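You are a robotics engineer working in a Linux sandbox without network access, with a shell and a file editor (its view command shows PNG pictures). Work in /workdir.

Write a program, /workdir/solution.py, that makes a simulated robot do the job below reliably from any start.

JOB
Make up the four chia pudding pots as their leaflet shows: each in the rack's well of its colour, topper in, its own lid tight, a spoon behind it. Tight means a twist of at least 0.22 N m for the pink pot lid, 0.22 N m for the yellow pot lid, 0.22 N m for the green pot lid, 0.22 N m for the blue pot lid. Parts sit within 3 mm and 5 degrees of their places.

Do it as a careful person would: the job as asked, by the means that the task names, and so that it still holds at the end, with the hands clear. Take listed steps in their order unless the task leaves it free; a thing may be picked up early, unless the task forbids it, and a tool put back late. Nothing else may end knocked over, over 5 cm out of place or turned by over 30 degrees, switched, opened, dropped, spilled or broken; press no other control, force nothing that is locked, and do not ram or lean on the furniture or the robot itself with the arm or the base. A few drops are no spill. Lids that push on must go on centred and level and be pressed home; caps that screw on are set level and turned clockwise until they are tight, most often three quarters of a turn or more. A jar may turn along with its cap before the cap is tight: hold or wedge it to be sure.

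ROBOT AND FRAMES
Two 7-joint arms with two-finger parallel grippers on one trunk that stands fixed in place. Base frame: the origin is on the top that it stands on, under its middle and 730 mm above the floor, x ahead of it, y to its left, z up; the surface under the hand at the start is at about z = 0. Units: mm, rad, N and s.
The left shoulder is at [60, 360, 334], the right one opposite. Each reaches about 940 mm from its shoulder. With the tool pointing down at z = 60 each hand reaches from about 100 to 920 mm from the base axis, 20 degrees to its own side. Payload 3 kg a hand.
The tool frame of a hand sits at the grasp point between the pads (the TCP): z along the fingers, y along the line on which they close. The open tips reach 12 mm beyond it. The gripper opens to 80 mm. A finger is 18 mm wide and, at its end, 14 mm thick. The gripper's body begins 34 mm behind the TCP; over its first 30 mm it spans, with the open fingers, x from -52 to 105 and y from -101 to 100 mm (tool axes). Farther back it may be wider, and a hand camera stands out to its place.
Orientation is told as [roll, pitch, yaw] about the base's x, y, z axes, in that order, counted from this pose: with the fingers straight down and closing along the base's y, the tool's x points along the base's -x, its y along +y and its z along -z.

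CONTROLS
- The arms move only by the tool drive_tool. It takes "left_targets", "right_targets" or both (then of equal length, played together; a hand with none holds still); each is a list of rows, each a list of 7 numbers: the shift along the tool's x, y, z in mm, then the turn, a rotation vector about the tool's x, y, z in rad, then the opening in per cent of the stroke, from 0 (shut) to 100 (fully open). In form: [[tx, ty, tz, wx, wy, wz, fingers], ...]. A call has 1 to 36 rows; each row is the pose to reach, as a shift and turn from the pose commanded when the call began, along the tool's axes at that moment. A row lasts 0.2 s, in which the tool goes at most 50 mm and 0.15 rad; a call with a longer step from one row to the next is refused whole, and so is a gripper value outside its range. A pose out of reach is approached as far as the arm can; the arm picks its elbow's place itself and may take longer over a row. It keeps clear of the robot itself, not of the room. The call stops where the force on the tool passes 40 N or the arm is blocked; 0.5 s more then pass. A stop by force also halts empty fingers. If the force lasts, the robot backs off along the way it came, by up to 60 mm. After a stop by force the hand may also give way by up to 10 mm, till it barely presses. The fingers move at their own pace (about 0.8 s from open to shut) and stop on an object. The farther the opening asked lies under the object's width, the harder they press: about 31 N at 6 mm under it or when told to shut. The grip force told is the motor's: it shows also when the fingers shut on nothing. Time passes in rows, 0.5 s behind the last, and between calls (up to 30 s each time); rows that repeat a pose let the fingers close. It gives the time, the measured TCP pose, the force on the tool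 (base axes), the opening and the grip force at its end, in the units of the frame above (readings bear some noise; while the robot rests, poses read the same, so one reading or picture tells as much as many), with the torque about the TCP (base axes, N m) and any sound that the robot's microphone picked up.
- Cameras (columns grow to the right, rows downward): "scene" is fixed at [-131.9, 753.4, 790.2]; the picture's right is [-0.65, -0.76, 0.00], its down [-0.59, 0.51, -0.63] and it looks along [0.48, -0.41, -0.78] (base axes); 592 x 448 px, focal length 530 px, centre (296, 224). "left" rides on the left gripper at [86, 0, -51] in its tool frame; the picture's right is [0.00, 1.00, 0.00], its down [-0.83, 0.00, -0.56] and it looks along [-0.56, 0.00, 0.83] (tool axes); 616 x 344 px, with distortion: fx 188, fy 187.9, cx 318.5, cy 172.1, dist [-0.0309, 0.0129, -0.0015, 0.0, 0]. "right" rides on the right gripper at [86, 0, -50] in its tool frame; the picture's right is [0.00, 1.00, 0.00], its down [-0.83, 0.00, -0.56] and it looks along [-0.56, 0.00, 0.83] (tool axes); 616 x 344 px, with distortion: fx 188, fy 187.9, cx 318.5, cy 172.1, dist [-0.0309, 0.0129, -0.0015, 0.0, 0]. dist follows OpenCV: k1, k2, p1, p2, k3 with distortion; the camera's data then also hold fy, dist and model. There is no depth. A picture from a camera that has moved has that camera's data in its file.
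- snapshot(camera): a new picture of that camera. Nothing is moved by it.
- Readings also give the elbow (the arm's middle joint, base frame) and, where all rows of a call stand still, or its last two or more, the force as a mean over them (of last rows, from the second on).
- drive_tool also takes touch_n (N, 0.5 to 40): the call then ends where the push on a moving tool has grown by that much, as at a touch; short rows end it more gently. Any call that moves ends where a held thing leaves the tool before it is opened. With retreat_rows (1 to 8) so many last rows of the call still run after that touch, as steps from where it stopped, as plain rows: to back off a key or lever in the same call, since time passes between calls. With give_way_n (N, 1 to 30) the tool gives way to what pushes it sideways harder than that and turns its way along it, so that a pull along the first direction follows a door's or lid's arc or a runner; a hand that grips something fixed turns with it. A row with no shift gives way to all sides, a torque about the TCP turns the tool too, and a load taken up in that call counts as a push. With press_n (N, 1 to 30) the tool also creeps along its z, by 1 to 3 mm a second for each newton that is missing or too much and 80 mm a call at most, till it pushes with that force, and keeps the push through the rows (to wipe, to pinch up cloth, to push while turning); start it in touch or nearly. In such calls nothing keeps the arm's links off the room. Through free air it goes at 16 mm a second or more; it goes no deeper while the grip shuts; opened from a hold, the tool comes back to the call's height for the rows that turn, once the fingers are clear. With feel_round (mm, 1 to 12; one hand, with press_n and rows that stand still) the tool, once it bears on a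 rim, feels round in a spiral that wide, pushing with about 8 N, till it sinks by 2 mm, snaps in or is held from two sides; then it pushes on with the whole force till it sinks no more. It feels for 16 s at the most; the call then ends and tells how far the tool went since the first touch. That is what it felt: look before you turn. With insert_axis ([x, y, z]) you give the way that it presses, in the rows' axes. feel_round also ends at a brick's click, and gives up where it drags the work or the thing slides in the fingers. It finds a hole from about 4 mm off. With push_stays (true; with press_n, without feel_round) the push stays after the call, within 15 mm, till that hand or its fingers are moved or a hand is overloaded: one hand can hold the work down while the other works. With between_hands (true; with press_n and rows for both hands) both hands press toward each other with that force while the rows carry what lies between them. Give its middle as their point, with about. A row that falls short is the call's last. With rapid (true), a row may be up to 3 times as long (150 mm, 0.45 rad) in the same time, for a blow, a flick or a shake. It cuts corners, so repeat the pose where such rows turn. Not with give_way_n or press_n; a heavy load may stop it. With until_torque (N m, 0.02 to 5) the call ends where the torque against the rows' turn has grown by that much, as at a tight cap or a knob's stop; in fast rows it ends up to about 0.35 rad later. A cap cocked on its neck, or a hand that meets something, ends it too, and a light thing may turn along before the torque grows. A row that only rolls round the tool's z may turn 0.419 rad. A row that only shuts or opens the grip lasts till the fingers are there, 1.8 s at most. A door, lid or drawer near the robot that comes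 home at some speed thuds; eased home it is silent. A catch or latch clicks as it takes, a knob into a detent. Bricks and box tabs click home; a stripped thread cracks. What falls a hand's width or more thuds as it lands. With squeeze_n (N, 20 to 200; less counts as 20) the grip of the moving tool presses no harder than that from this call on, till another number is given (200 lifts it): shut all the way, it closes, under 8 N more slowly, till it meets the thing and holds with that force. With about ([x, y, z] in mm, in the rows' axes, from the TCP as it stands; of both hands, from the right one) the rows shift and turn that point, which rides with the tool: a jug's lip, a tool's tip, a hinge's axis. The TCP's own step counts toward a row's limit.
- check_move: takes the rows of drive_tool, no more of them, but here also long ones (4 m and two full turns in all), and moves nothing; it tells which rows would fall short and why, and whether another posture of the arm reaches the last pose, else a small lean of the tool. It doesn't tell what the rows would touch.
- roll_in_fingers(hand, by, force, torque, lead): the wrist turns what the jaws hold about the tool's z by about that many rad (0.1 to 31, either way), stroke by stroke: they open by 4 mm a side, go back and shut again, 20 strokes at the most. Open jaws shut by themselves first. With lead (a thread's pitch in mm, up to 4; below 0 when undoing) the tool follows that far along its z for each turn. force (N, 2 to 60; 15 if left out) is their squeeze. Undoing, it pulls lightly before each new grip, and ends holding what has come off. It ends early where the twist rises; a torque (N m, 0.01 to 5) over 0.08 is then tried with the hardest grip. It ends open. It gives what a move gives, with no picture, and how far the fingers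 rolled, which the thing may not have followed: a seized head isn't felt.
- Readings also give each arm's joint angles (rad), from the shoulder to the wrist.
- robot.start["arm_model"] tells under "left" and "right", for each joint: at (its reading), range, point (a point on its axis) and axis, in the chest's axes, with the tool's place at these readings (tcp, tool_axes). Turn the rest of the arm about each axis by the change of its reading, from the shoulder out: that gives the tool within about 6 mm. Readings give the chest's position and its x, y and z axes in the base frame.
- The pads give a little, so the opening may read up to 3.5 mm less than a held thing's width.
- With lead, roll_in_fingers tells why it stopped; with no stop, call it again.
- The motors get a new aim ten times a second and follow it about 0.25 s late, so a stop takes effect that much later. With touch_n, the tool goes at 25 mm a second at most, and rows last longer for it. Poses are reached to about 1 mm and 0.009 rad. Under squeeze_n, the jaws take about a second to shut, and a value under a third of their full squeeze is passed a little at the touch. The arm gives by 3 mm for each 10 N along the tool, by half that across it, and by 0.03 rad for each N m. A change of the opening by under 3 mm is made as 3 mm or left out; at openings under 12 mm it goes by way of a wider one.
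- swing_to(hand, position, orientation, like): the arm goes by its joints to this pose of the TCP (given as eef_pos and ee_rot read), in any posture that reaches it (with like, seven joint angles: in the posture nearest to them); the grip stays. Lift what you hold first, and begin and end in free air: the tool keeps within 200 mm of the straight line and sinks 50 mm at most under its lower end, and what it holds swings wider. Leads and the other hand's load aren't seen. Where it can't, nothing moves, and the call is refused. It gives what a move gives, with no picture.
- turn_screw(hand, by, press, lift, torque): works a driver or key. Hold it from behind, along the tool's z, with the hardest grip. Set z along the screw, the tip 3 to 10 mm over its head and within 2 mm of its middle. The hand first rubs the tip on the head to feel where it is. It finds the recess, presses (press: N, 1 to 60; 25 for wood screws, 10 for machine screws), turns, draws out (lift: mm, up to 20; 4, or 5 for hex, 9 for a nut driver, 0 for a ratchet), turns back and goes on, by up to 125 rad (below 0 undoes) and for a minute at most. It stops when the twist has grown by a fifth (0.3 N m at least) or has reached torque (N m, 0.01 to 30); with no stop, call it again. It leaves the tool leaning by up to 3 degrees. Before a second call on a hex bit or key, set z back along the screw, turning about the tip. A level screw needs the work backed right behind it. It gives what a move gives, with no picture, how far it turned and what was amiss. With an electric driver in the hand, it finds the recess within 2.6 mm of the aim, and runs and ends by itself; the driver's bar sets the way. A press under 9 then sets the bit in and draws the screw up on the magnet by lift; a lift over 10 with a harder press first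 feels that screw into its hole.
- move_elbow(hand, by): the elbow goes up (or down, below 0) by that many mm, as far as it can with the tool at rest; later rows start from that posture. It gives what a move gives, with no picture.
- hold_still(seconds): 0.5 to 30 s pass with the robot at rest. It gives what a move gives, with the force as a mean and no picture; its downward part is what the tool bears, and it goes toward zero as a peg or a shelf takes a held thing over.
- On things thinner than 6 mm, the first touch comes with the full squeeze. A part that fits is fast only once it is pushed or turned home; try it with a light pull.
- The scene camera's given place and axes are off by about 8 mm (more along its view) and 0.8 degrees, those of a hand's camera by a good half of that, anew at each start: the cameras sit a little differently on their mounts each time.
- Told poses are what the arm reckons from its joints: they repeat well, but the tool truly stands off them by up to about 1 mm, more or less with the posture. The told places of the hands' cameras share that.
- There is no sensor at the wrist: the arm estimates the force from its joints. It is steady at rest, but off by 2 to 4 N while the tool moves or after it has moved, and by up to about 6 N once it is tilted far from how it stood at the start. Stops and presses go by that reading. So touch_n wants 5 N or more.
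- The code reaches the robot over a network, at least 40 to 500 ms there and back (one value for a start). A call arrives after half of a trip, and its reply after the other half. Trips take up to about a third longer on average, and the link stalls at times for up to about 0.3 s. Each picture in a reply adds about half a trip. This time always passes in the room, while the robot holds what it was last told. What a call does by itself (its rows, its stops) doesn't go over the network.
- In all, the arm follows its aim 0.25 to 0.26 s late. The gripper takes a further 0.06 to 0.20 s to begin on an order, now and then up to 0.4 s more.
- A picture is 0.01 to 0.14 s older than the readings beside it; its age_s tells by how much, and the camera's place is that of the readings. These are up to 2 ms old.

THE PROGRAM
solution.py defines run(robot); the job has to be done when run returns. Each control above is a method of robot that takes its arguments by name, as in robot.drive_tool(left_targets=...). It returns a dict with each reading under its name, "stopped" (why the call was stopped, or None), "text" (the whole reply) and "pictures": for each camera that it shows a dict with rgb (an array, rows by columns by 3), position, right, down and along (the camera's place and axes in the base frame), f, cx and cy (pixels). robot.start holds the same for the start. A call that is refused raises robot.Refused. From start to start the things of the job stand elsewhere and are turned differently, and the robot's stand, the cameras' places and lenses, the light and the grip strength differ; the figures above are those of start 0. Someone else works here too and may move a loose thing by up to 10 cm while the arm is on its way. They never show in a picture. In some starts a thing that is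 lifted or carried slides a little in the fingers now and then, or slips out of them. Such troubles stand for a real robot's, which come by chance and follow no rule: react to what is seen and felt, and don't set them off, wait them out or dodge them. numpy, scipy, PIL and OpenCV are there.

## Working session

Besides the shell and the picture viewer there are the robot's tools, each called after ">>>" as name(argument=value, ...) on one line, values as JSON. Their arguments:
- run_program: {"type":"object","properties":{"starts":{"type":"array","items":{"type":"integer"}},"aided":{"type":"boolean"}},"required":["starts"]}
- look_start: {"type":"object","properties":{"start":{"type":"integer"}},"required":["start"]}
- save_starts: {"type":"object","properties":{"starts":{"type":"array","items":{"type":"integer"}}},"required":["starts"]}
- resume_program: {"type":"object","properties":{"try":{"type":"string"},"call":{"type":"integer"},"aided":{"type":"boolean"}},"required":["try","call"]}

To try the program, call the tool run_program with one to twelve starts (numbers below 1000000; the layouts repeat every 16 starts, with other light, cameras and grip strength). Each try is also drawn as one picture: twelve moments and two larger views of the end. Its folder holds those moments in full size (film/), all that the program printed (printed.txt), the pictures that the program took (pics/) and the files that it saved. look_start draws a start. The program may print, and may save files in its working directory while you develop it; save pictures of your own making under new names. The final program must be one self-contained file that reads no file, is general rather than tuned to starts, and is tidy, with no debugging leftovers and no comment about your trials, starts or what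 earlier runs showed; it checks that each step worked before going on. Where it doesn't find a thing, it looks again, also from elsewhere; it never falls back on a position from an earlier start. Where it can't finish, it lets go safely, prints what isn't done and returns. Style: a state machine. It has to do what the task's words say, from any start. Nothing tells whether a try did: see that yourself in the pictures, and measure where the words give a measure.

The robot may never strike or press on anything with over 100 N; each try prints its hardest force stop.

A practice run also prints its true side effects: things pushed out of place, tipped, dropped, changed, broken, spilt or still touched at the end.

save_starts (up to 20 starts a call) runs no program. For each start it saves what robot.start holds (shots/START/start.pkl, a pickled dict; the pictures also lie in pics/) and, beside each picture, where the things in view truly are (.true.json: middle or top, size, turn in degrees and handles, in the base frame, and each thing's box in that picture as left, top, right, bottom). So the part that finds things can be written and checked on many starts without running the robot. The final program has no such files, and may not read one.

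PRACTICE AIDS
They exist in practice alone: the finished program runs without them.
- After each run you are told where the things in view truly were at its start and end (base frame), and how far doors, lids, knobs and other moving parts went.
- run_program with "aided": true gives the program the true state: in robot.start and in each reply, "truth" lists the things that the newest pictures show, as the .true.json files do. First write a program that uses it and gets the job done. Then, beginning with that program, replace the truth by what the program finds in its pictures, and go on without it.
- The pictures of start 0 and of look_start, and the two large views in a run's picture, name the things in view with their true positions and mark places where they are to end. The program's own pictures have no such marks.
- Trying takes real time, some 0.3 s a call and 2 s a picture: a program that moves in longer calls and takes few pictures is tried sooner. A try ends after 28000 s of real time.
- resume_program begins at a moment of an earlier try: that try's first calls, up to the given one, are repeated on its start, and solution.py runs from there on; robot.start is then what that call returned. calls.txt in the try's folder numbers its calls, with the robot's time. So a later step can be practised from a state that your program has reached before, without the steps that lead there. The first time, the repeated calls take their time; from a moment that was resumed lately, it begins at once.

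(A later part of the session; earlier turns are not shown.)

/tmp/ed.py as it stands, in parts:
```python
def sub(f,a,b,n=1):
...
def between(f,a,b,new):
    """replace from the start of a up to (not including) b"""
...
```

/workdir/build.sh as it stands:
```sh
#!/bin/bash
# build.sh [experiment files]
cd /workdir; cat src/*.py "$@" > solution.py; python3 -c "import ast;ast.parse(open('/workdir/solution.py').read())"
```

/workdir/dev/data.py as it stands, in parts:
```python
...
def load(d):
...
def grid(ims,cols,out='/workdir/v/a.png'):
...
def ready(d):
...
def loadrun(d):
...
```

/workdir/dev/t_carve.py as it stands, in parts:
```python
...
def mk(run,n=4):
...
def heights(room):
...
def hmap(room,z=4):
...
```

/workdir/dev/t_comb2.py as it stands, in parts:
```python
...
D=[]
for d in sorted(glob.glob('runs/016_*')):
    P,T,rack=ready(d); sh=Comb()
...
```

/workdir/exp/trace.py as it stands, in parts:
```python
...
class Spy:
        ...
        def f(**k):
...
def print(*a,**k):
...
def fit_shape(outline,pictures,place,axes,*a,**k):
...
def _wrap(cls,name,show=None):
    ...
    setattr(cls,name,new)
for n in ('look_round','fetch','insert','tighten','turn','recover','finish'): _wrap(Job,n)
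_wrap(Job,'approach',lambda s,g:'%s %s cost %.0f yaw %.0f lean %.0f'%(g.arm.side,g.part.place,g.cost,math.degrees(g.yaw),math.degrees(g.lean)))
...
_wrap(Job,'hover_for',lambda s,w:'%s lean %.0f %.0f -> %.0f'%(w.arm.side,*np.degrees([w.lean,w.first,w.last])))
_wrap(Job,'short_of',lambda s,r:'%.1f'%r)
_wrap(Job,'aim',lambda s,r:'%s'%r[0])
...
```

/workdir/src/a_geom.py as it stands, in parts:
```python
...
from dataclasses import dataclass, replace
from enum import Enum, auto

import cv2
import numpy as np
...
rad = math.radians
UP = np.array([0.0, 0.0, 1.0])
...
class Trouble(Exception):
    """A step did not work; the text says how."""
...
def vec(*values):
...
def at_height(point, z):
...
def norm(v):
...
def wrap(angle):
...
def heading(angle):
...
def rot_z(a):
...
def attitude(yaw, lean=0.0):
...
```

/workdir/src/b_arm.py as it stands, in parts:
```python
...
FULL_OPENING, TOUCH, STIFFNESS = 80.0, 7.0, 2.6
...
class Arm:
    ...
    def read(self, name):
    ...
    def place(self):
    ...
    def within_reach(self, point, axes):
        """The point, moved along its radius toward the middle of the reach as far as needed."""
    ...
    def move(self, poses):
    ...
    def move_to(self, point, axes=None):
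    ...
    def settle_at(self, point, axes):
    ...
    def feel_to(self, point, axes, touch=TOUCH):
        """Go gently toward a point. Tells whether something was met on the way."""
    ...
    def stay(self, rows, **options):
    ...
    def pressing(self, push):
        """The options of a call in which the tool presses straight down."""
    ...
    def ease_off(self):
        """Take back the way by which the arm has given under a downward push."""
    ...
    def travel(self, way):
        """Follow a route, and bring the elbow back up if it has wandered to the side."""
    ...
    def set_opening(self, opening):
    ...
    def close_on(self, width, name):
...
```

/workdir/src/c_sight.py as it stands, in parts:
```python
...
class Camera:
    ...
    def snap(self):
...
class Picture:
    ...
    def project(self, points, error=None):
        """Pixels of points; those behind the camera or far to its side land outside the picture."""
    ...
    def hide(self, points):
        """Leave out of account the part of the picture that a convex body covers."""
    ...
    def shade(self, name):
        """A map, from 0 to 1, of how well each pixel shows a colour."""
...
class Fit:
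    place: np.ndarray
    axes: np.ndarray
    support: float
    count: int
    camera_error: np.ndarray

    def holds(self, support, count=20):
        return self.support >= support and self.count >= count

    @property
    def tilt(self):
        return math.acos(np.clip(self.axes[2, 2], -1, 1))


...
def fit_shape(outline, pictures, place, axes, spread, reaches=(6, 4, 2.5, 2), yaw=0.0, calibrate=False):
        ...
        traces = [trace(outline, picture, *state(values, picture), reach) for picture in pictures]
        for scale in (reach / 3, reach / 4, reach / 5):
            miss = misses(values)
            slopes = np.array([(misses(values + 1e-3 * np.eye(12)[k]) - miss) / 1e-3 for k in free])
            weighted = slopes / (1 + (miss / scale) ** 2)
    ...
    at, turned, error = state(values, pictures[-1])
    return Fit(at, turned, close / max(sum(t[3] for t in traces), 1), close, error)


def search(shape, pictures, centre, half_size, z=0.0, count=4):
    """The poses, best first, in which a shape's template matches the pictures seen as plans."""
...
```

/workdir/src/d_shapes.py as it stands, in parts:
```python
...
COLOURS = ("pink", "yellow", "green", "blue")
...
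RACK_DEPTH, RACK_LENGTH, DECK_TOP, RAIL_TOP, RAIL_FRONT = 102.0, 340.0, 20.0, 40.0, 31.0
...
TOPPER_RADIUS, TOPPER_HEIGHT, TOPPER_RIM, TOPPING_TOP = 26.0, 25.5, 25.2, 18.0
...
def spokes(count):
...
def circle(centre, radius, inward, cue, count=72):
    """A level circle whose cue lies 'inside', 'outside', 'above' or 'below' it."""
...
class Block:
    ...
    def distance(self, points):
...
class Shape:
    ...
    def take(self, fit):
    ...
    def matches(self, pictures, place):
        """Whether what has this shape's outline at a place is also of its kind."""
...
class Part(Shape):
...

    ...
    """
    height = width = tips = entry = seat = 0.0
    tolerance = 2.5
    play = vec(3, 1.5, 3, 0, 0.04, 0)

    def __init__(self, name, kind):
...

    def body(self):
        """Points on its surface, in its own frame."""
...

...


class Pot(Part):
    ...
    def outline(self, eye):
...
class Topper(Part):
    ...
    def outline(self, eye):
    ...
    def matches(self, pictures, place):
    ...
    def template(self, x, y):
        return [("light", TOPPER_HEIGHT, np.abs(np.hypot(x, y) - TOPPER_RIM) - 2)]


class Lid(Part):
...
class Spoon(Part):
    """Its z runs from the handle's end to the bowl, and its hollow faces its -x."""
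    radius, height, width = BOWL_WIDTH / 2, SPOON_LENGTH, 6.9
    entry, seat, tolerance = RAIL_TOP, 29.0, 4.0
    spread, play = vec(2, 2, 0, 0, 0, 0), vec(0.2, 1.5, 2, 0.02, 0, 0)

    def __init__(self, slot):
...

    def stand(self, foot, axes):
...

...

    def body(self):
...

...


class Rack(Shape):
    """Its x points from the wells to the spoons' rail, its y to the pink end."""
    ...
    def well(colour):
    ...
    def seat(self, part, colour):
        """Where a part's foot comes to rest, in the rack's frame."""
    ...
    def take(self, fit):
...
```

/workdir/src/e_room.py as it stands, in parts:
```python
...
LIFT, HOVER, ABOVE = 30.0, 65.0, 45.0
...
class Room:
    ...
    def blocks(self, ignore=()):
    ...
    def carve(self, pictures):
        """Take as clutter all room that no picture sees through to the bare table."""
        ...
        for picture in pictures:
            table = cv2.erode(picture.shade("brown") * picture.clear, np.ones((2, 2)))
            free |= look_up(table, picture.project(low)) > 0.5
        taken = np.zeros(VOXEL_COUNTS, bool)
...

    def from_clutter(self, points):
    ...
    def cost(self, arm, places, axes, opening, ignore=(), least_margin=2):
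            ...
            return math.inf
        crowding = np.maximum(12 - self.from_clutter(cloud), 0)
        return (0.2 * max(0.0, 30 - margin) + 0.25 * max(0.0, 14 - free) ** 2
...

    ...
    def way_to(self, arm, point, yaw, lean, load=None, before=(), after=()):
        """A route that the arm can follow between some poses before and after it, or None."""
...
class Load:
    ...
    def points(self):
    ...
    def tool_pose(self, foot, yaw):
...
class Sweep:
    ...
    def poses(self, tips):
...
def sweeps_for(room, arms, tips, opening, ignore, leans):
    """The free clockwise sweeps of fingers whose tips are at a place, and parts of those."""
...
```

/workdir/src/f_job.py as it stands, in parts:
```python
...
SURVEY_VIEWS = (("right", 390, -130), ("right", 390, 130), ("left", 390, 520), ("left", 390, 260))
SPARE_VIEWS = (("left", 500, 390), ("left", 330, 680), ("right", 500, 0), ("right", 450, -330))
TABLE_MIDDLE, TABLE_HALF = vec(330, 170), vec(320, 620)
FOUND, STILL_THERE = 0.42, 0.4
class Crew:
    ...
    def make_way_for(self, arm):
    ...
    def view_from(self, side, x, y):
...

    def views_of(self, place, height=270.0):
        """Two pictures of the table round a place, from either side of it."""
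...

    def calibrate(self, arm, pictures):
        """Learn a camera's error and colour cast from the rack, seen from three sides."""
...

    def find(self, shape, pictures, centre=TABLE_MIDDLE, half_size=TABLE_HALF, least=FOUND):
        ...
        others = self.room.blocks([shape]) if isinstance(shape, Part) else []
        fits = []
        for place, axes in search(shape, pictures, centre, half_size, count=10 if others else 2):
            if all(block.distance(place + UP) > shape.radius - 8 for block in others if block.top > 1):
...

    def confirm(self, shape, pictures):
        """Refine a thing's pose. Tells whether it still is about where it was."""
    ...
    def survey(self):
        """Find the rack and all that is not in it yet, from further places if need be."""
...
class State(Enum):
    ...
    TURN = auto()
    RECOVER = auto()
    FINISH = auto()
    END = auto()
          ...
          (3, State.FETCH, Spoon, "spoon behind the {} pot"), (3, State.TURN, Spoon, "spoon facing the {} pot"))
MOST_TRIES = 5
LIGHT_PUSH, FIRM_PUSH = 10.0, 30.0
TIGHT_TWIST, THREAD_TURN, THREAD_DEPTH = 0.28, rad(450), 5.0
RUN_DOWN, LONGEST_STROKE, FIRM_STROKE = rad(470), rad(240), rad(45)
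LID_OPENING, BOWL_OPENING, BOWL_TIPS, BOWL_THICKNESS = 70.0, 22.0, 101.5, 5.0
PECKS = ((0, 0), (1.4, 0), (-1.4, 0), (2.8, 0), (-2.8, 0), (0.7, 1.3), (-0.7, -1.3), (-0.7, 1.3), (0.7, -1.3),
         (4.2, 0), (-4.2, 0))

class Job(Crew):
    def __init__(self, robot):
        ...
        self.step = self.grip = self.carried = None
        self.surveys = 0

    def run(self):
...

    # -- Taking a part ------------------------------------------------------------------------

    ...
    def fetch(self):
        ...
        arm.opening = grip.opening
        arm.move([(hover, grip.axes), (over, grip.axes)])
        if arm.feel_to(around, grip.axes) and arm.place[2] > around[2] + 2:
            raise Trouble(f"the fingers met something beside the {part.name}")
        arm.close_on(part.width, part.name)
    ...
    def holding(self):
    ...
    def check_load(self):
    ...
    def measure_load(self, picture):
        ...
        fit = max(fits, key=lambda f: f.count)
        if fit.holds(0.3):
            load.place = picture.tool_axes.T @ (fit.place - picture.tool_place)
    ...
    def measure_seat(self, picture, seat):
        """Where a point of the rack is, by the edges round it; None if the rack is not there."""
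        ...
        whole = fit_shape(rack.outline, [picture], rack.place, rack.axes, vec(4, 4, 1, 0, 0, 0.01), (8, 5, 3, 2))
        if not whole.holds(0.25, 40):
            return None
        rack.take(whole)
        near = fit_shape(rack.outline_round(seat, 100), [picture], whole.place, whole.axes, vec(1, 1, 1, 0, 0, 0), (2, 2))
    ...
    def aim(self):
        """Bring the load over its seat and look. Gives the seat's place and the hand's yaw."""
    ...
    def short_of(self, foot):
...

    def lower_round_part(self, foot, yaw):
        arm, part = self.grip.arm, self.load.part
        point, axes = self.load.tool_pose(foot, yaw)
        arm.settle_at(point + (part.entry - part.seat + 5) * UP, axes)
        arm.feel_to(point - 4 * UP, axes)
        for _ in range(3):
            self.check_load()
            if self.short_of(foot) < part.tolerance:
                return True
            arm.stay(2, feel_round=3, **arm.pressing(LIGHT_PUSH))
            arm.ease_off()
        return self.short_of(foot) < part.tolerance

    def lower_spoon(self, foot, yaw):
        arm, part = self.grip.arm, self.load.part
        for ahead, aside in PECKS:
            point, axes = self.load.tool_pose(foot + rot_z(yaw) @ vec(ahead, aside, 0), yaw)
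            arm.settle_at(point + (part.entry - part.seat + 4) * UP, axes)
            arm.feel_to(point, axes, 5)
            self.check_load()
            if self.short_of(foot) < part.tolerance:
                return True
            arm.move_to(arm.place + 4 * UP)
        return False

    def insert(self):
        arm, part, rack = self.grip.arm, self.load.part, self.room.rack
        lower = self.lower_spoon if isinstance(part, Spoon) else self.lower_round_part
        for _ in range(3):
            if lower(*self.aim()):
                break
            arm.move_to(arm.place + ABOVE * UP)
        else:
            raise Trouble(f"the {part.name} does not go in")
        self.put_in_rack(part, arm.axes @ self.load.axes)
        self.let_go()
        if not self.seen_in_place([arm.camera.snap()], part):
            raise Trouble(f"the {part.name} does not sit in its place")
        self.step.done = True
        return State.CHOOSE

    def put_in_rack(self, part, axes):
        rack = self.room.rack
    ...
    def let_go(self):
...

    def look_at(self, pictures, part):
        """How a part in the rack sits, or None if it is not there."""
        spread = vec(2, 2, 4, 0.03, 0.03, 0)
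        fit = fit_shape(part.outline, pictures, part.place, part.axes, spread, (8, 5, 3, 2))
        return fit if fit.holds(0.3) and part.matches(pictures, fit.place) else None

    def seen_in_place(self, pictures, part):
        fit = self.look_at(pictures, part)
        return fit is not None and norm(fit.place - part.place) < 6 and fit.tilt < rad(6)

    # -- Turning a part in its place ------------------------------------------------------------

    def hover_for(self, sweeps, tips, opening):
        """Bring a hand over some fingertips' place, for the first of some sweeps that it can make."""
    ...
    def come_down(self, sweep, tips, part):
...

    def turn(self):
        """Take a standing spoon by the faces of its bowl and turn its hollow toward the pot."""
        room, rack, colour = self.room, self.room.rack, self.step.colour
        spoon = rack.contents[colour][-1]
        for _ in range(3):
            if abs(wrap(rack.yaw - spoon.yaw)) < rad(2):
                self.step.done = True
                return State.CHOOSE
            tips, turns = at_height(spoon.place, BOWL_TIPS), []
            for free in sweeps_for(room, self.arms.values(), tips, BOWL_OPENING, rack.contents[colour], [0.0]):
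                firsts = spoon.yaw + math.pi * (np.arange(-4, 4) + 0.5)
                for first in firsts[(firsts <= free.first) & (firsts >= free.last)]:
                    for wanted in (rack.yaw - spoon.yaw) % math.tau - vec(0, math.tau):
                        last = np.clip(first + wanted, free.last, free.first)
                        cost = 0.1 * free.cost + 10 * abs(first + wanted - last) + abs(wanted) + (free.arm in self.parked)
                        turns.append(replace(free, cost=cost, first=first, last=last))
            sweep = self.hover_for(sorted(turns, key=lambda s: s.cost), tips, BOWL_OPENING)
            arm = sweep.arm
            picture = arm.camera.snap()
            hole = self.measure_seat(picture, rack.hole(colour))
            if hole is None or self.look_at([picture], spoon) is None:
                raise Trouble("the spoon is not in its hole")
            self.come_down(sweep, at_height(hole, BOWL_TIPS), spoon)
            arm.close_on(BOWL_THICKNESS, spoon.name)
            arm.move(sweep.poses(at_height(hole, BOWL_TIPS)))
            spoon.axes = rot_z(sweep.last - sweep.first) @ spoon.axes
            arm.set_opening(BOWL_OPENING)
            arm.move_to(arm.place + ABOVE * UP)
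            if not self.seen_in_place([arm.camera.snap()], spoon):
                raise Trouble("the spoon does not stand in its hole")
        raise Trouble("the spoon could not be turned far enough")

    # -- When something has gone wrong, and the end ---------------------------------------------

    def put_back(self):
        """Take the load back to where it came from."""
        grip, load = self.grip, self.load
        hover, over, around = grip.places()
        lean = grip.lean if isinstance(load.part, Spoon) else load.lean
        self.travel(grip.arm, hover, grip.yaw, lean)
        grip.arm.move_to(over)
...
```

```bash
cd /workdir && cat > /tmp/v2.py <<'E'
exec(open('/workdir/dev/data.py').read())
ims=[]
for run,i,hole in (('runs/034_start1002',111,(364.4,222.7,40.7)),('runs/034_start1002',112,(365,222.8,40.5)),('runs/034_start1002',106,(365,307.8,40.6)),('runs/034_start1003',96,(360.6,175,41.1))):
    P,W=loadrun(run); p=P[i]; F=[f for f in pickle.load(open(run+'/fits.pkl','rb')) if f[0]==i and f[1]=='spoon'][0]
    sp=Spoon(0); c=p.project(np.array(hole)+25*UP); half=70; z=4.5; box=(c[0]-half/2,c[1]-half,half,2*half)
    M=np.array([[z,0,-box[0]*z],[0,z,-box[1]*z]],float)
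    im=cv2.warpAffine(p.raw[...,::-1].copy(),M,(int(box[2]*z),int(box[3]*z)),flags=cv2.INTER_CUBIC)
    E=np.vstack([F[2]+e.points@F[3].T for e in sp.outline(F[3].T@(p.eye-F[2]))]+[np.array(hole)+4.1*spokes(16)])
    for q in p.project(E): cv2.circle(im,tuple(int(v) for v in np.clip((M@[*q,1])*16,-1e5,1e5)),16,(0,0,255),-1,cv2.LINE_AA,4)
    ims.append(im[::-1,::-1].copy()); print(p.eye,p.tool_place,F[2],p.camera.error.round(3))
grid(ims,4)
E
python3 /tmp/v2.py
```

```text
[453.58924863 190.15209933 106.13351466] [366.7206749  222.79258624 142.88662185] [365.26568499 221.91261421  85.47996103] [ 7.000e-02  3.207e+00 -9.550e-01 -6.000e-03 -3.000e-03  7.000e-03]
[452.28494548 192.24627146 105.73408754] [365.10719666 224.1457412  142.40614657] [363.73701438 223.2491032   85.07601051] [ 7.000e-02  3.207e+00 -9.550e-01 -6.000e-03 -3.000e-03  7.000e-03]
[446.48199579 355.664186   106.53361965] [365.92048526 309.555593   143.2341203 ] [365.46123386 308.1742597   85.25672262] [ 7.000e-02  3.207e+00 -9.550e-01 -6.000e-03 -3.000e-03  7.000e-03]
[445.04162331 202.24402199 104.09638875] [363.39121903 176.26378049 142.79529439] [361.94392779 175.95090824  83.56302988] [ 3.123e+00  1.287e+00  6.478e+00 -6.000e-03 -3.000e-03  4.000e-03]
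```

View /workdir/v/a.png

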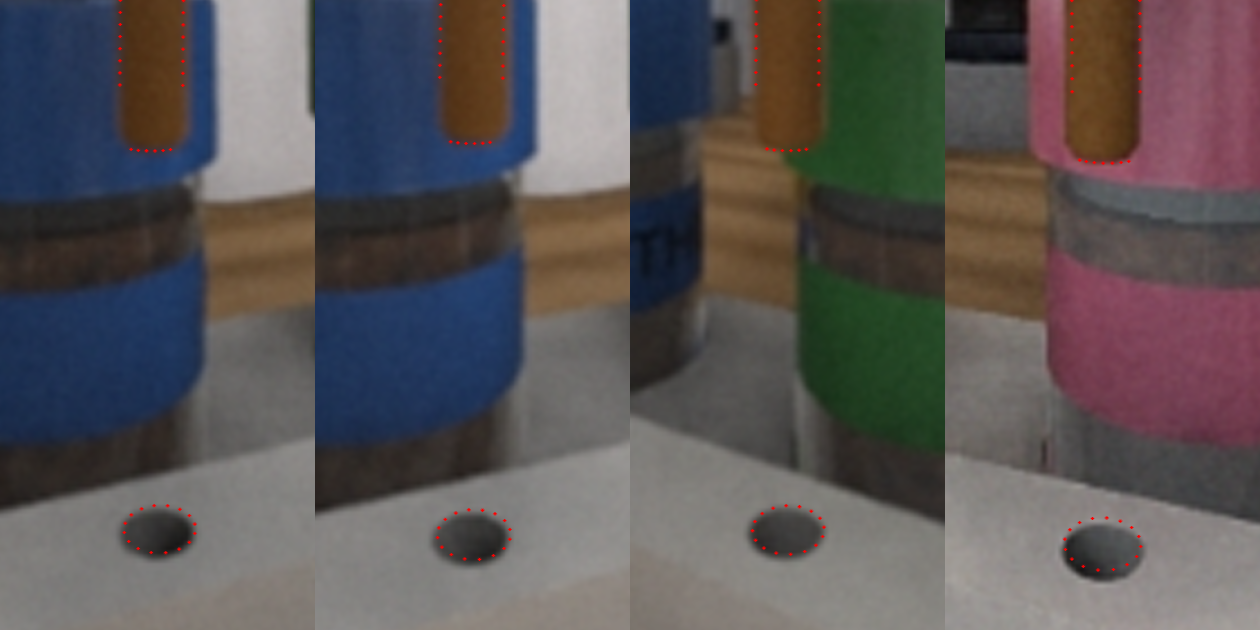

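```bash
cd /workdir && cat > dev/t_top.py <<'E'
exec(open('/workdir/dev/data.py').read())
import time
sets=[]
for d in sorted(glob.glob('runs/016_*')):
    P,T,rack=ready(d); sets.append((d[-4:],P[:4],[t['centre'][:2] for t in T if 'topper' in t['name']],rack))
P,W=loadrun('runs/034_start1003'); rack=Rack(); rack.place,rack.axes=W['rack']
sets.append(('1003b',P[23:27],[(299,-242),(214,127),(370,268),(336,-167)],rack))
P,W=loadrun('runs/034_start1002'); rack=Rack(); rack.place,rack.axes=W['rack']
sets.append(('1002b',P[20:24],[(141,47),(174,485),(361,118),(232,578)],rack))
ring=lambda x,y:np.abs(np.hypot(x,y)-TOPPER_RIM)-2
variants={'old':lambda x,y:[("light",TOPPER_HEIGHT,ring(x,y))],
 'br':lambda x,y:[("light",TOPPER_HEIGHT,ring(x,y)),("brown",TOPPER_HEIGHT,-ring(x,y))],
 'bro':lambda x,y:[("brown",TOPPER_HEIGHT,-ring(x,y))],
 'grey':lambda x,y:[("grey",TOPPER_HEIGHT,ring(x,y))],
 'lg':lambda x,y:[("light",TOPPER_HEIGHT,ring(x,y)),("grey",TOPPER_HEIGHT,ring(x,y))]}
for name,P,tr,rack in sets:
    out=[]
    for v,f in variants.items():
        t=Topper('t','granola'); t.template=f
        pk=[p for p,_ in search(t,P,TABLE_MIDDLE,TABLE_HALF,count=60)]
        pk=[p for p in pk if all(b.distance(p+UP)>18 for b in rack.blocks())]
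        out.append(v+str(sorted(next((i for i,p in enumerate(pk) if norm(p[:2]-q)<7),99) for q in tr)).replace(' ',''))
    print(name,*out)
E
python3 dev/t_top.py
```

```text
1001 old[1,2,19,34] br[0,1,2,3] bro[0,1,2,4] grey[0,1,2,3] lg[0,1,2,3]
1018 old[19,27,28,29] br[0,1,2,4] bro[0,1,3,5] grey[0,1,2,3] lg[0,1,2,3]
1035 old[2,4,6,22] br[0,1,2,3] bro[0,1,2,3] grey[0,1,2,3] lg[0,1,2,3]
1052 old[5,43,45,58] br[0,1,2,3] bro[0,1,2,3] grey[0,1,2,3] lg[0,1,2,3]
1069 old[4,6,11,46] br[0,1,2,3] bro[0,1,2,4] grey[0,1,2,3] lg[0,1,2,3]
1086 old[8,18,19,24] br[0,1,2,3] bro[0,1,3,4] grey[0,1,2,3] lg[0,1,2,3]
1103 old[2,9,18,31] br[0,1,2,4] bro[0,1,3,4] grey[0,1,2,3] lg[0,1,2,3]
1111 old[3,29,37,38] br[0,1,2,3] bro[0,1,2,3] grey[0,1,2,3] lg[0,1,2,3]
1003b old[4,9,15,39] br[0,1,2,3] bro[0,1,2,3] grey[0,1,2,3] lg[0,1,2,3]
1002b old[10,11,12,15] br[0,1,2,3] bro[0,1,2,4] grey[0,1,2,3] lg[0,1,2,3]
```

```bash
cd /workdir && python3 - <<'E'
exec(open('/workdir/dev/ed.py').read())
sub('S','''        return [("light", TOPPER_HEIGHT, np.abs(np.hypot(x, y) - TOPPER_RIM) - 2)]''','''        return [(cue, TOPPER_HEIGHT, np.abs(np.hypot(x, y) - TOPPER_RIM) - 2) for cue in ("light", "grey")]''')
sub('C','''    support: float
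    count: int
    camera_error: np.ndarray

''','''    count: int
    sought: int
    camera_error: np.ndarray

    @property
    def support(self):
        return self.count / max(self.sought, 1)

''')
sub('C','''Fit(at, turned, close / max(sum(t[3] for t in traces), 1), close, error)''','''Fit(at, turned, close, sum(sought for *_, sought in traces), error)''')
sub('R','''            table = cv2.erode(picture.shade("brown") * picture.clear, np.ones((2, 2)))
''','''            for part in self.parts:
                picture.hide(part.point(part.body()))
            table = cv2.erode(picture.shade("brown") * picture.clear, np.ones((3, 3)))
''')
between('J','    def views_of','    def calibrate','''    def views_of(self, place):
        """Two slanting pictures of a place in the rack, from different sides."""
        options, yaws, pictures = [], [], []
        for arm, yaw, lean in product(self.arms.values(), self.room.rack.yaw + VIEW_YAWS, VIEW_LEANS):
            axes = attitude(yaw, lean)
            point = at_height(place - 180 * heading(yaw), 260) - axes @ arm.camera.seat[0]
            cost = self.room.cost(arm, [point], axes, FULL_OPENING, least_margin=8)
            options.append((cost + 10 * abs(lean) + 20 * (arm in self.parked), arm, point, yaw, lean))
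        for cost, arm, point, yaw, lean in sorted(options, key=lambda option: option[0]):
            if len(pictures) < 2 and cost < math.inf and all(abs(wrap(yaw - taken)) > 1 for taken in yaws):
                self.make_way_for(arm)
                arm.opening = FULL_OPENING
                way = self.room.way_to(arm, point, yaw, lean)
                if way:
                    arm.travel(way)
                    yaws.append(yaw)
                    pictures.append(arm.camera.snap())
        if not pictures:
            raise Trouble("no hand can look at the rack")
        return pictures

''')
sub('J','TABLE_MIDDLE, TABLE_HALF =','VIEW_YAWS, VIEW_LEANS = np.radians([-140, -40, 0, 40, 140, 180]), np.radians([-32, -16, 0, 16])\nTABLE_MIDDLE, TABLE_HALF =')
sub('G','from enum import Enum, auto\n','from enum import Enum, auto\nfrom itertools import product\n')
between('J','        fits = []\n        for sunk','        if fit.holds(0.3):','''        fits = [fit_shape(load.part.outline, [picture], place - sunk * UP, axes, load.part.play, (8, 5, 3, 2), yaw)
                for sunk in (0, 5, 10, 15)]
        fit = max(fits, key=lambda f: f.support - 0.02 * norm(f.place - place))
''')
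sub('J','''        if not whole.holds(0.25, 40):
            return None
''','''        if whole.sought < 20:
            return rack.point(seat)
        if not (whole.holds(0.25, 40) or whole.holds(0.6, 12)):
            return None
''')
between('J','    def lower_round_part','    def put_in_rack','''    def lower_round_part(self, foot, yaw):
        arm, part = self.grip.arm, self.load.part
        point, axes = self.load.tool_pose(foot, yaw)
        arm.settle_at(point + (part.entry - part.seat + 6) * UP, axes)
        if not arm.feel_to(point - 4 * UP, axes):
            arm.feel_to(point - 12 * UP, axes)
        for _ in range(3):
            self.check_load()
            if self.short_of(foot) < part.tolerance:
                return True
            arm.stay(2, feel_round=3, **arm.pressing(LIGHT_PUSH))
            arm.ease_off()
        return self.short_of(foot) < part.tolerance

    def lower_spoon(self, foot, yaw):
        """Peck for the hole, each time where it most likely is after the misses so far."""
        arm, load, depth = self.grip.arm, self.load, Spoon.entry - Spoon.seat
        offsets = np.array(list(product(np.arange(-6, 6.1, 0.3), np.arange(-4.5, 4.6, 0.3), [0])))
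        places, chance = foot + offsets @ rot_z(yaw).T, np.exp(-0.5 * (offsets ** 2) @ vec(0.25, 0.45, 0))
        for _ in range(MOST_PECKS):
            point, axes = load.tool_pose(places[chance.argmax()], yaw)
            arm.settle_at(point + (depth + 4) * UP, axes)
            if arm.feel_to(point, axes, 5) and self.short_of(foot) < depth - 3:
                arm.feel_to(at_height(arm.place, point[2]), arm.axes, 9)
            self.check_load()
            if self.short_of(foot) < Spoon.tolerance:
                return True
            missed = arm.place + arm.axes @ load.place
            chance *= 1 - 0.8 * np.exp(-((places - missed)[:, :2] ** 2).sum(1) / PECK_AREA)
            arm.move_to(arm.place + 4 * UP)
        return False

    def insert(self):
        arm, part = self.grip.arm, self.load.part
        lower = self.lower_spoon if isinstance(part, Spoon) else self.lower_round_part
        for _ in range(3):
            if lower(*self.aim()):
                break
            arm.move_to(arm.place + ABOVE * UP)
        else:
            raise Trouble(f"the {part.name} does not go in")
        self.put_in_rack(part, arm.axes @ self.load.axes)
        self.let_go()
        if not self.seen_in_place([arm.camera.snap()], part):
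            return State.CHECK
        self.step.done = True
        return State.CHOOSE

''')
between('J','PECKS = (','class Job','''MOST_PECKS, PECK_AREA = 14, 1.3


''')
between('J','    def look_at','    # -- Turning','''    def look_at(self, pictures, part):
        """How a part in the rack sits, or None if it is not there."""
        fits = [fit_shape(part.outline, pictures, part.place + up * UP, part.axes, part.leeway, (8, 5, 3, 2))
                for up in part.rests]
        fit = max(fits, key=lambda f: f.support - 0.005 * norm(f.place - part.place))
        return fit if fit.holds(0.3) and part.matches(pictures, fit.place) else None

    def seen_in_place(self, pictures, part):
        fit = self.look_at(pictures, part)
        return fit is not None and norm(fit.place - part.place) < 5 and fit.tilt < rad(5)

''')
sub('S','''    tolerance = 2.5
    play = vec(3, 1.5, 3, 0, 0.04, 0)
''','''    tolerance, rests = 5.0, (0,)
    play, leeway = vec(3, 1.5, 3, 0, 0.04, 0), vec(2, 2, 4, 0.03, 0.03, 0)
''')
sub('S','''    entry, seat, tolerance = RAIL_TOP, 29.0, 4.0
''','''    entry, seat, rests = RAIL_TOP, 29.0, (0, 8, 16, 24)
''')
sub('S','''vec(0.2, 1.5, 2, 0.02, 0, 0)''','''vec(0.2, 1.5, 2, 0.02, 0, 0)
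    leeway = vec(2, 2, 4, 0.06, 0.06, 0)''')
between('J','    def turn(self)',None,'''    def turn(self):
        """Take a standing spoon by the faces of its bowl, push it home and turn its hollow toward the pot."""
        room, rack, colour = self.room, self.room.rack, self.step.colour
        spoon = rack.contents[colour][-1]
        for _ in range(3):
            tips, turns = spoon.point(BOWL_TIPS * UP), []
            for free in sweeps_for(room, self.arms.values(), tips, BOWL_OPENING, rack.contents[colour], [0.0]):
                firsts = spoon.yaw + math.pi * (np.arange(-4, 4) + 0.5)
                for first in firsts[(firsts <= free.first) & (firsts >= free.last)]:
                    for wanted in (rack.yaw - spoon.yaw) % math.tau - vec(0, math.tau):
                        last = np.clip(first + wanted, free.last, free.first)
                        cost = 0.1 * free.cost + 10 * abs(first + wanted - last) + abs(wanted) + (free.arm in self.parked)
                        turns.append(replace(free, cost=cost, first=first, last=last))
            sweep = self.hover_for(sorted(turns, key=lambda s: s.cost), tips, BOWL_OPENING)
            arm = sweep.arm
            hole = self.measure_seat(arm.camera.snap(), rack.hole(colour))
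            if hole is None:
                raise Trouble("the rack is not where it was")
            self.come_down(sweep, spoon.point(BOWL_TIPS * UP), spoon)
            arm.close_on(BOWL_THICKNESS, spoon.name)
            turning = sweep.poses(at_height(hole, Pot.seat + BOWL_TIPS))
            if arm.place[2] > turning[0][0][2] + 3:
                arm.move_to(at_height(hole, arm.place[2]))
                arm.feel_to(*turning[0])
            arm.move([(at_height(point, arm.place[2]), axes) for point, axes in turning])
            spoon.stand(rack.point(at_height(rack.hole(colour), Pot.seat)), rot_z(sweep.last - sweep.first) @ spoon.axes)
            arm.set_opening(BOWL_OPENING)
            arm.move_to(arm.place + ABOVE * UP)
            if abs(wrap(rack.yaw - spoon.yaw)) < rad(2):
                self.step.done = True
                return State.CHOOSE
        raise Trouble("the spoon could not be turned far enough")

    # -- Checking, making good, and the end -----------------------------------------------------

    def step_for(self, colour, shape, state):
        return next(s for s in self.steps if (s.colour, s.shape, s.state) == (colour, shape, state))

    def audit(self, colour):
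        """Look at the uppermost part in a well and at its spoon, and open the steps that do not hold."""
        rack = self.room.rack
        inside = rack.contents[colour]
        pictures = self.views_of(rack.point((rack.well(colour) + rack.hole(colour)) / 2))
        self.confirm(rack, pictures)
        for part in inside[-2 if len(inside) == 4 else -1:]:
            fit, steps = self.look_at(pictures, part), [s for s in self.steps if (s.colour, s.shape) == (colour, type(part))]
            if fit is None or (not isinstance(part, Spoon) and not self.seen_in_place(pictures, part)):
                inside.remove(part)
                for step in steps:
                    step.done = False
                continue
            steps[0].done = True
            if isinstance(part, Lid) and fit.place[2] > Lid.seat - THREAD_DEPTH / 2:
                steps[1].done = False
            if isinstance(part, Spoon) and (fit.place[2] > Pot.seat + 4 or fit.tilt > rad(5)):
                part.take(fit)
                steps[1].done = False

    def check(self):
        """See whether the step's part is in its place after all, or no longer is."""
        step, rack = self.step, self.room.rack
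        if self.carried is not None and self.carried not in rack.inside():
            self.put_in_rack(self.carried, self.worker.axes)
        if any(isinstance(part, step.shape) for part in rack.contents[step.colour]):
            self.audit(step.colour)
        return State.CHOOSE if self.step_for(step.colour, step.shape, State.FETCH).done else State.SURVEY

    def inspect(self):
        """Look at all four pots once more."""
        self.inspections += 1
        before = len(self.room.rack.inside())
        for colour in sorted(COLOURS, key=lambda c: norm(self.room.rack.point(self.room.rack.well(c)) - self.worker.place)):
            if self.room.rack.contents[colour]:
                self.audit(colour)
        if not self.upcoming():
            return State.FINISH
        return State.SURVEY if len(self.room.rack.inside()) < before else State.CHOOSE

    def put_back(self):
        """Take the load back to where it came from."""
        grip, load = self.grip, self.load
        hover, over, around = grip.places()
        lean = grip.lean if isinstance(load.part, Spoon) else load.lean
        self.travel(grip.arm, hover, grip.yaw, lean)
        grip.arm.move_to(over)
        grip.arm.feel_to(around - 5 * UP, attitude(grip.yaw, lean))
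        self.let_go()
        self.carried = None

    def release(self):
        """Get the working hand empty and clear."""
        arm = self.worker
        arm.ease_off()
        if self.holding():
            self.put_back()
        else:
            self.load = None
            arm.set_opening(min(arm.width + 12, FULL_OPENING) if arm.opening == 0 else arm.opening)
            arm.move_to(arm.within_reach(arm.place + ABOVE * UP, arm.axes))
        return State.CHECK

    def set_down(self):
        """Lower a load that cannot be taken back onto what is under it."""
        if self.holding():
            self.worker.feel_to(at_height(self.worker.place, 0), self.worker.axes)
            self.let_go()
        self.load = None
        return State.SURVEY

    def finish(self):
        left = [step.text for step in self.steps if not step.done]
        print("Not done: " + "; ".join(left) if left else "All four pots are made up.")
        side = self.worker.side if self.worker else "left"
        self.view_from(*min((view for view in SURVEY_VIEWS if view[0] == side),
                            key=lambda view: abs(view[2] - self.room.rack.place[1])))
        return State.END


def run(robot):
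    Job(robot).run()
''')
sub('J','BOWL_TIPS, BOWL_THICKNESS = 70.0, 22.0, 101.5, 5.0','BOWL_TIPS, BOWL_THICKNESS = 70.0, 22.0, 95.5, 5.0')
sub('J','''    RECOVER = auto()
''','''    CHECK = auto()
    RELEASE = auto()
    SET_DOWN = auto()
    INSPECT = auto()
''')
between('J','        self.surveys = 0\n','    # -- Taking a part','''        self.surveys = self.inspections = 0

    def run(self):
        states = {State.SURVEY: self.look_round, State.CHOOSE: self.choose, State.FETCH: self.fetch,
                  State.INSERT: self.insert, State.TIGHTEN: self.tighten, State.TURN: self.turn,
                  State.CHECK: self.check, State.RELEASE: self.release, State.SET_DOWN: self.set_down,
                  State.INSPECT: self.inspect, State.FINISH: self.finish}
        state = State.SURVEY
        while state is not State.END:
            try:
                state = states[state]()
            except (Trouble, self.refused) as trouble:
                print(f"{self.step.text if self.step else 'Looking round'}: {trouble}")
                state = AFTER_TROUBLE.get(state, State.RELEASE)

    def look_round(self):
        self.surveys += 1
        if self.surveys > MOST_SURVEYS:
            return State.FINISH
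        self.survey()
        return State.CHOOSE

    def upcoming(self):
        """The next open step of each pot; a pot whose step has been given up is left as it is."""
        steps = [next((s for s in self.steps if s.colour == colour and not s.done), None) for colour in COLOURS]
        return [step for step in steps if step and step.tries < MOST_TRIES]

    def choose(self):
        if not self.upcoming():
            return State.INSPECT if self.inspections < MOST_INSPECTIONS else State.FINISH
        self.step = min(self.upcoming(), key=lambda step: (step.stage, step.tries, step.state is State.FETCH))
        self.step.tries += 1
        self.carried = None
        return self.step.state

''')
sub('J','MOST_TRIES = 5\n','''AFTER_TROUBLE = {State.SURVEY: State.SURVEY, State.CHECK: State.SURVEY, State.RELEASE: State.SET_DOWN,
                 State.SET_DOWN: State.FINISH, State.INSPECT: State.CHOOSE, State.FINISH: State.END}
MOST_TRIES, MOST_SURVEYS, MOST_INSPECTIONS = 5, 15, 3
''')
sub('T',"'turn','recover','finish')","'turn','check','release','set_down','inspect','finish')")
sub('T',"_wrap(Job,'short_of'","_wrap(Job,'look_at',lambda s,f:'None' if f is None else '%s tilt %.1f sup %.2f'%(f.place,math.degrees(f.tilt),f.support))\n_wrap(Job,'short_of'")
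E
./build.sh exp/trace.py; python3 dev/t_carve.py runs/034_start1003 >/dev/null; cat > /tmp/t.py <<'E'
import sys; sys.argv=['x']; __name__='m'
exec(open('/workdir/dev/t_carve.py').read())
room,P=mk('runs/034_start1003')
for c,q in ((Pot,(398,-269)),(Pot,(440,-111)),(Pot,(482,208)),(Topper,(336,-167)),(Topper,(299,-242))):
    p=c('a','pink'); p.place=vec(*q,0); room.parts.append(p)
room.carve(P); h=heights(room)
for x in range(440,370,-10): print(x,' '.join('%3d'%h[(x+100)//10,(y+700)//10] for y in range(-290,-440,-10)))
cv2.imwrite('v/a.png',hmap(room,6))
E
python3 /tmp/t.py
```

```text
440   0   0   0   0   0   0   0   0   0   0   0   0   0   0   0
430   0   0   0  50  50  50  50  40  40  50  40  80  20  70  60
420   0   0   0  70  70  60  80  90  80  20  20  10  10  60  90
410   0   0   0  70  70 110 110 140 140 130 130 120 130 130 120
400   0   0   0   0 180 180 180 170 180 170 160 150 140 130  60
390   0   0   0   0 220 210 110 120 100  90  90  80  70  70  60
380   0   0   0 130 130 120 110 110 100  90  90  80  70  70  60
```

View /workdir/v/a.png

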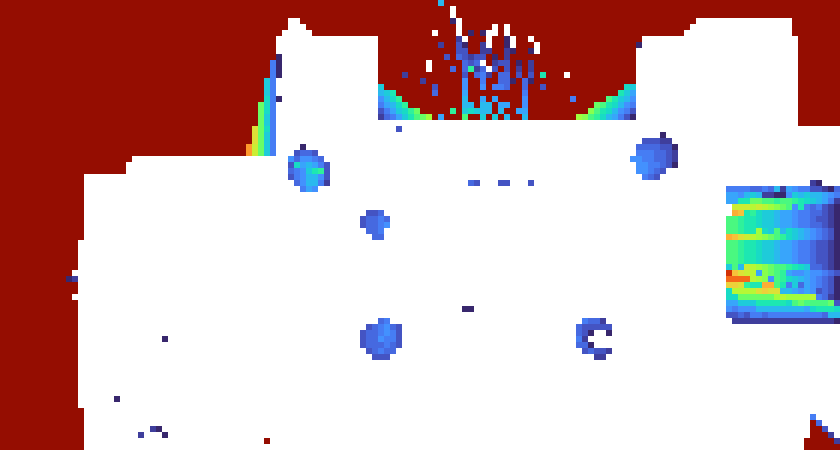

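```bash
cd /workdir && python3 - <<'E'
exec(open('/workdir/dev/ed.py').read())
sub('R',"crowding = np.maximum(12 - self.from_clutter(cloud), 0)","crowding = np.maximum(18 - self.from_clutter(cloud), 0)")
sub('J','''        arm.move([(hover, grip.axes), (over, grip.axes)])
        if arm.feel_to(around, grip.axes) and arm.place[2] > around[2] + 2:
''','''        arm.move_to(hover, grip.axes)
        if arm.feel_to(over, grip.axes, 10) or (arm.feel_to(around, grip.axes) and arm.place[2] > around[2] + 2):
''')
E
./build.sh exp/trace.py
```

```text
(no output)
```

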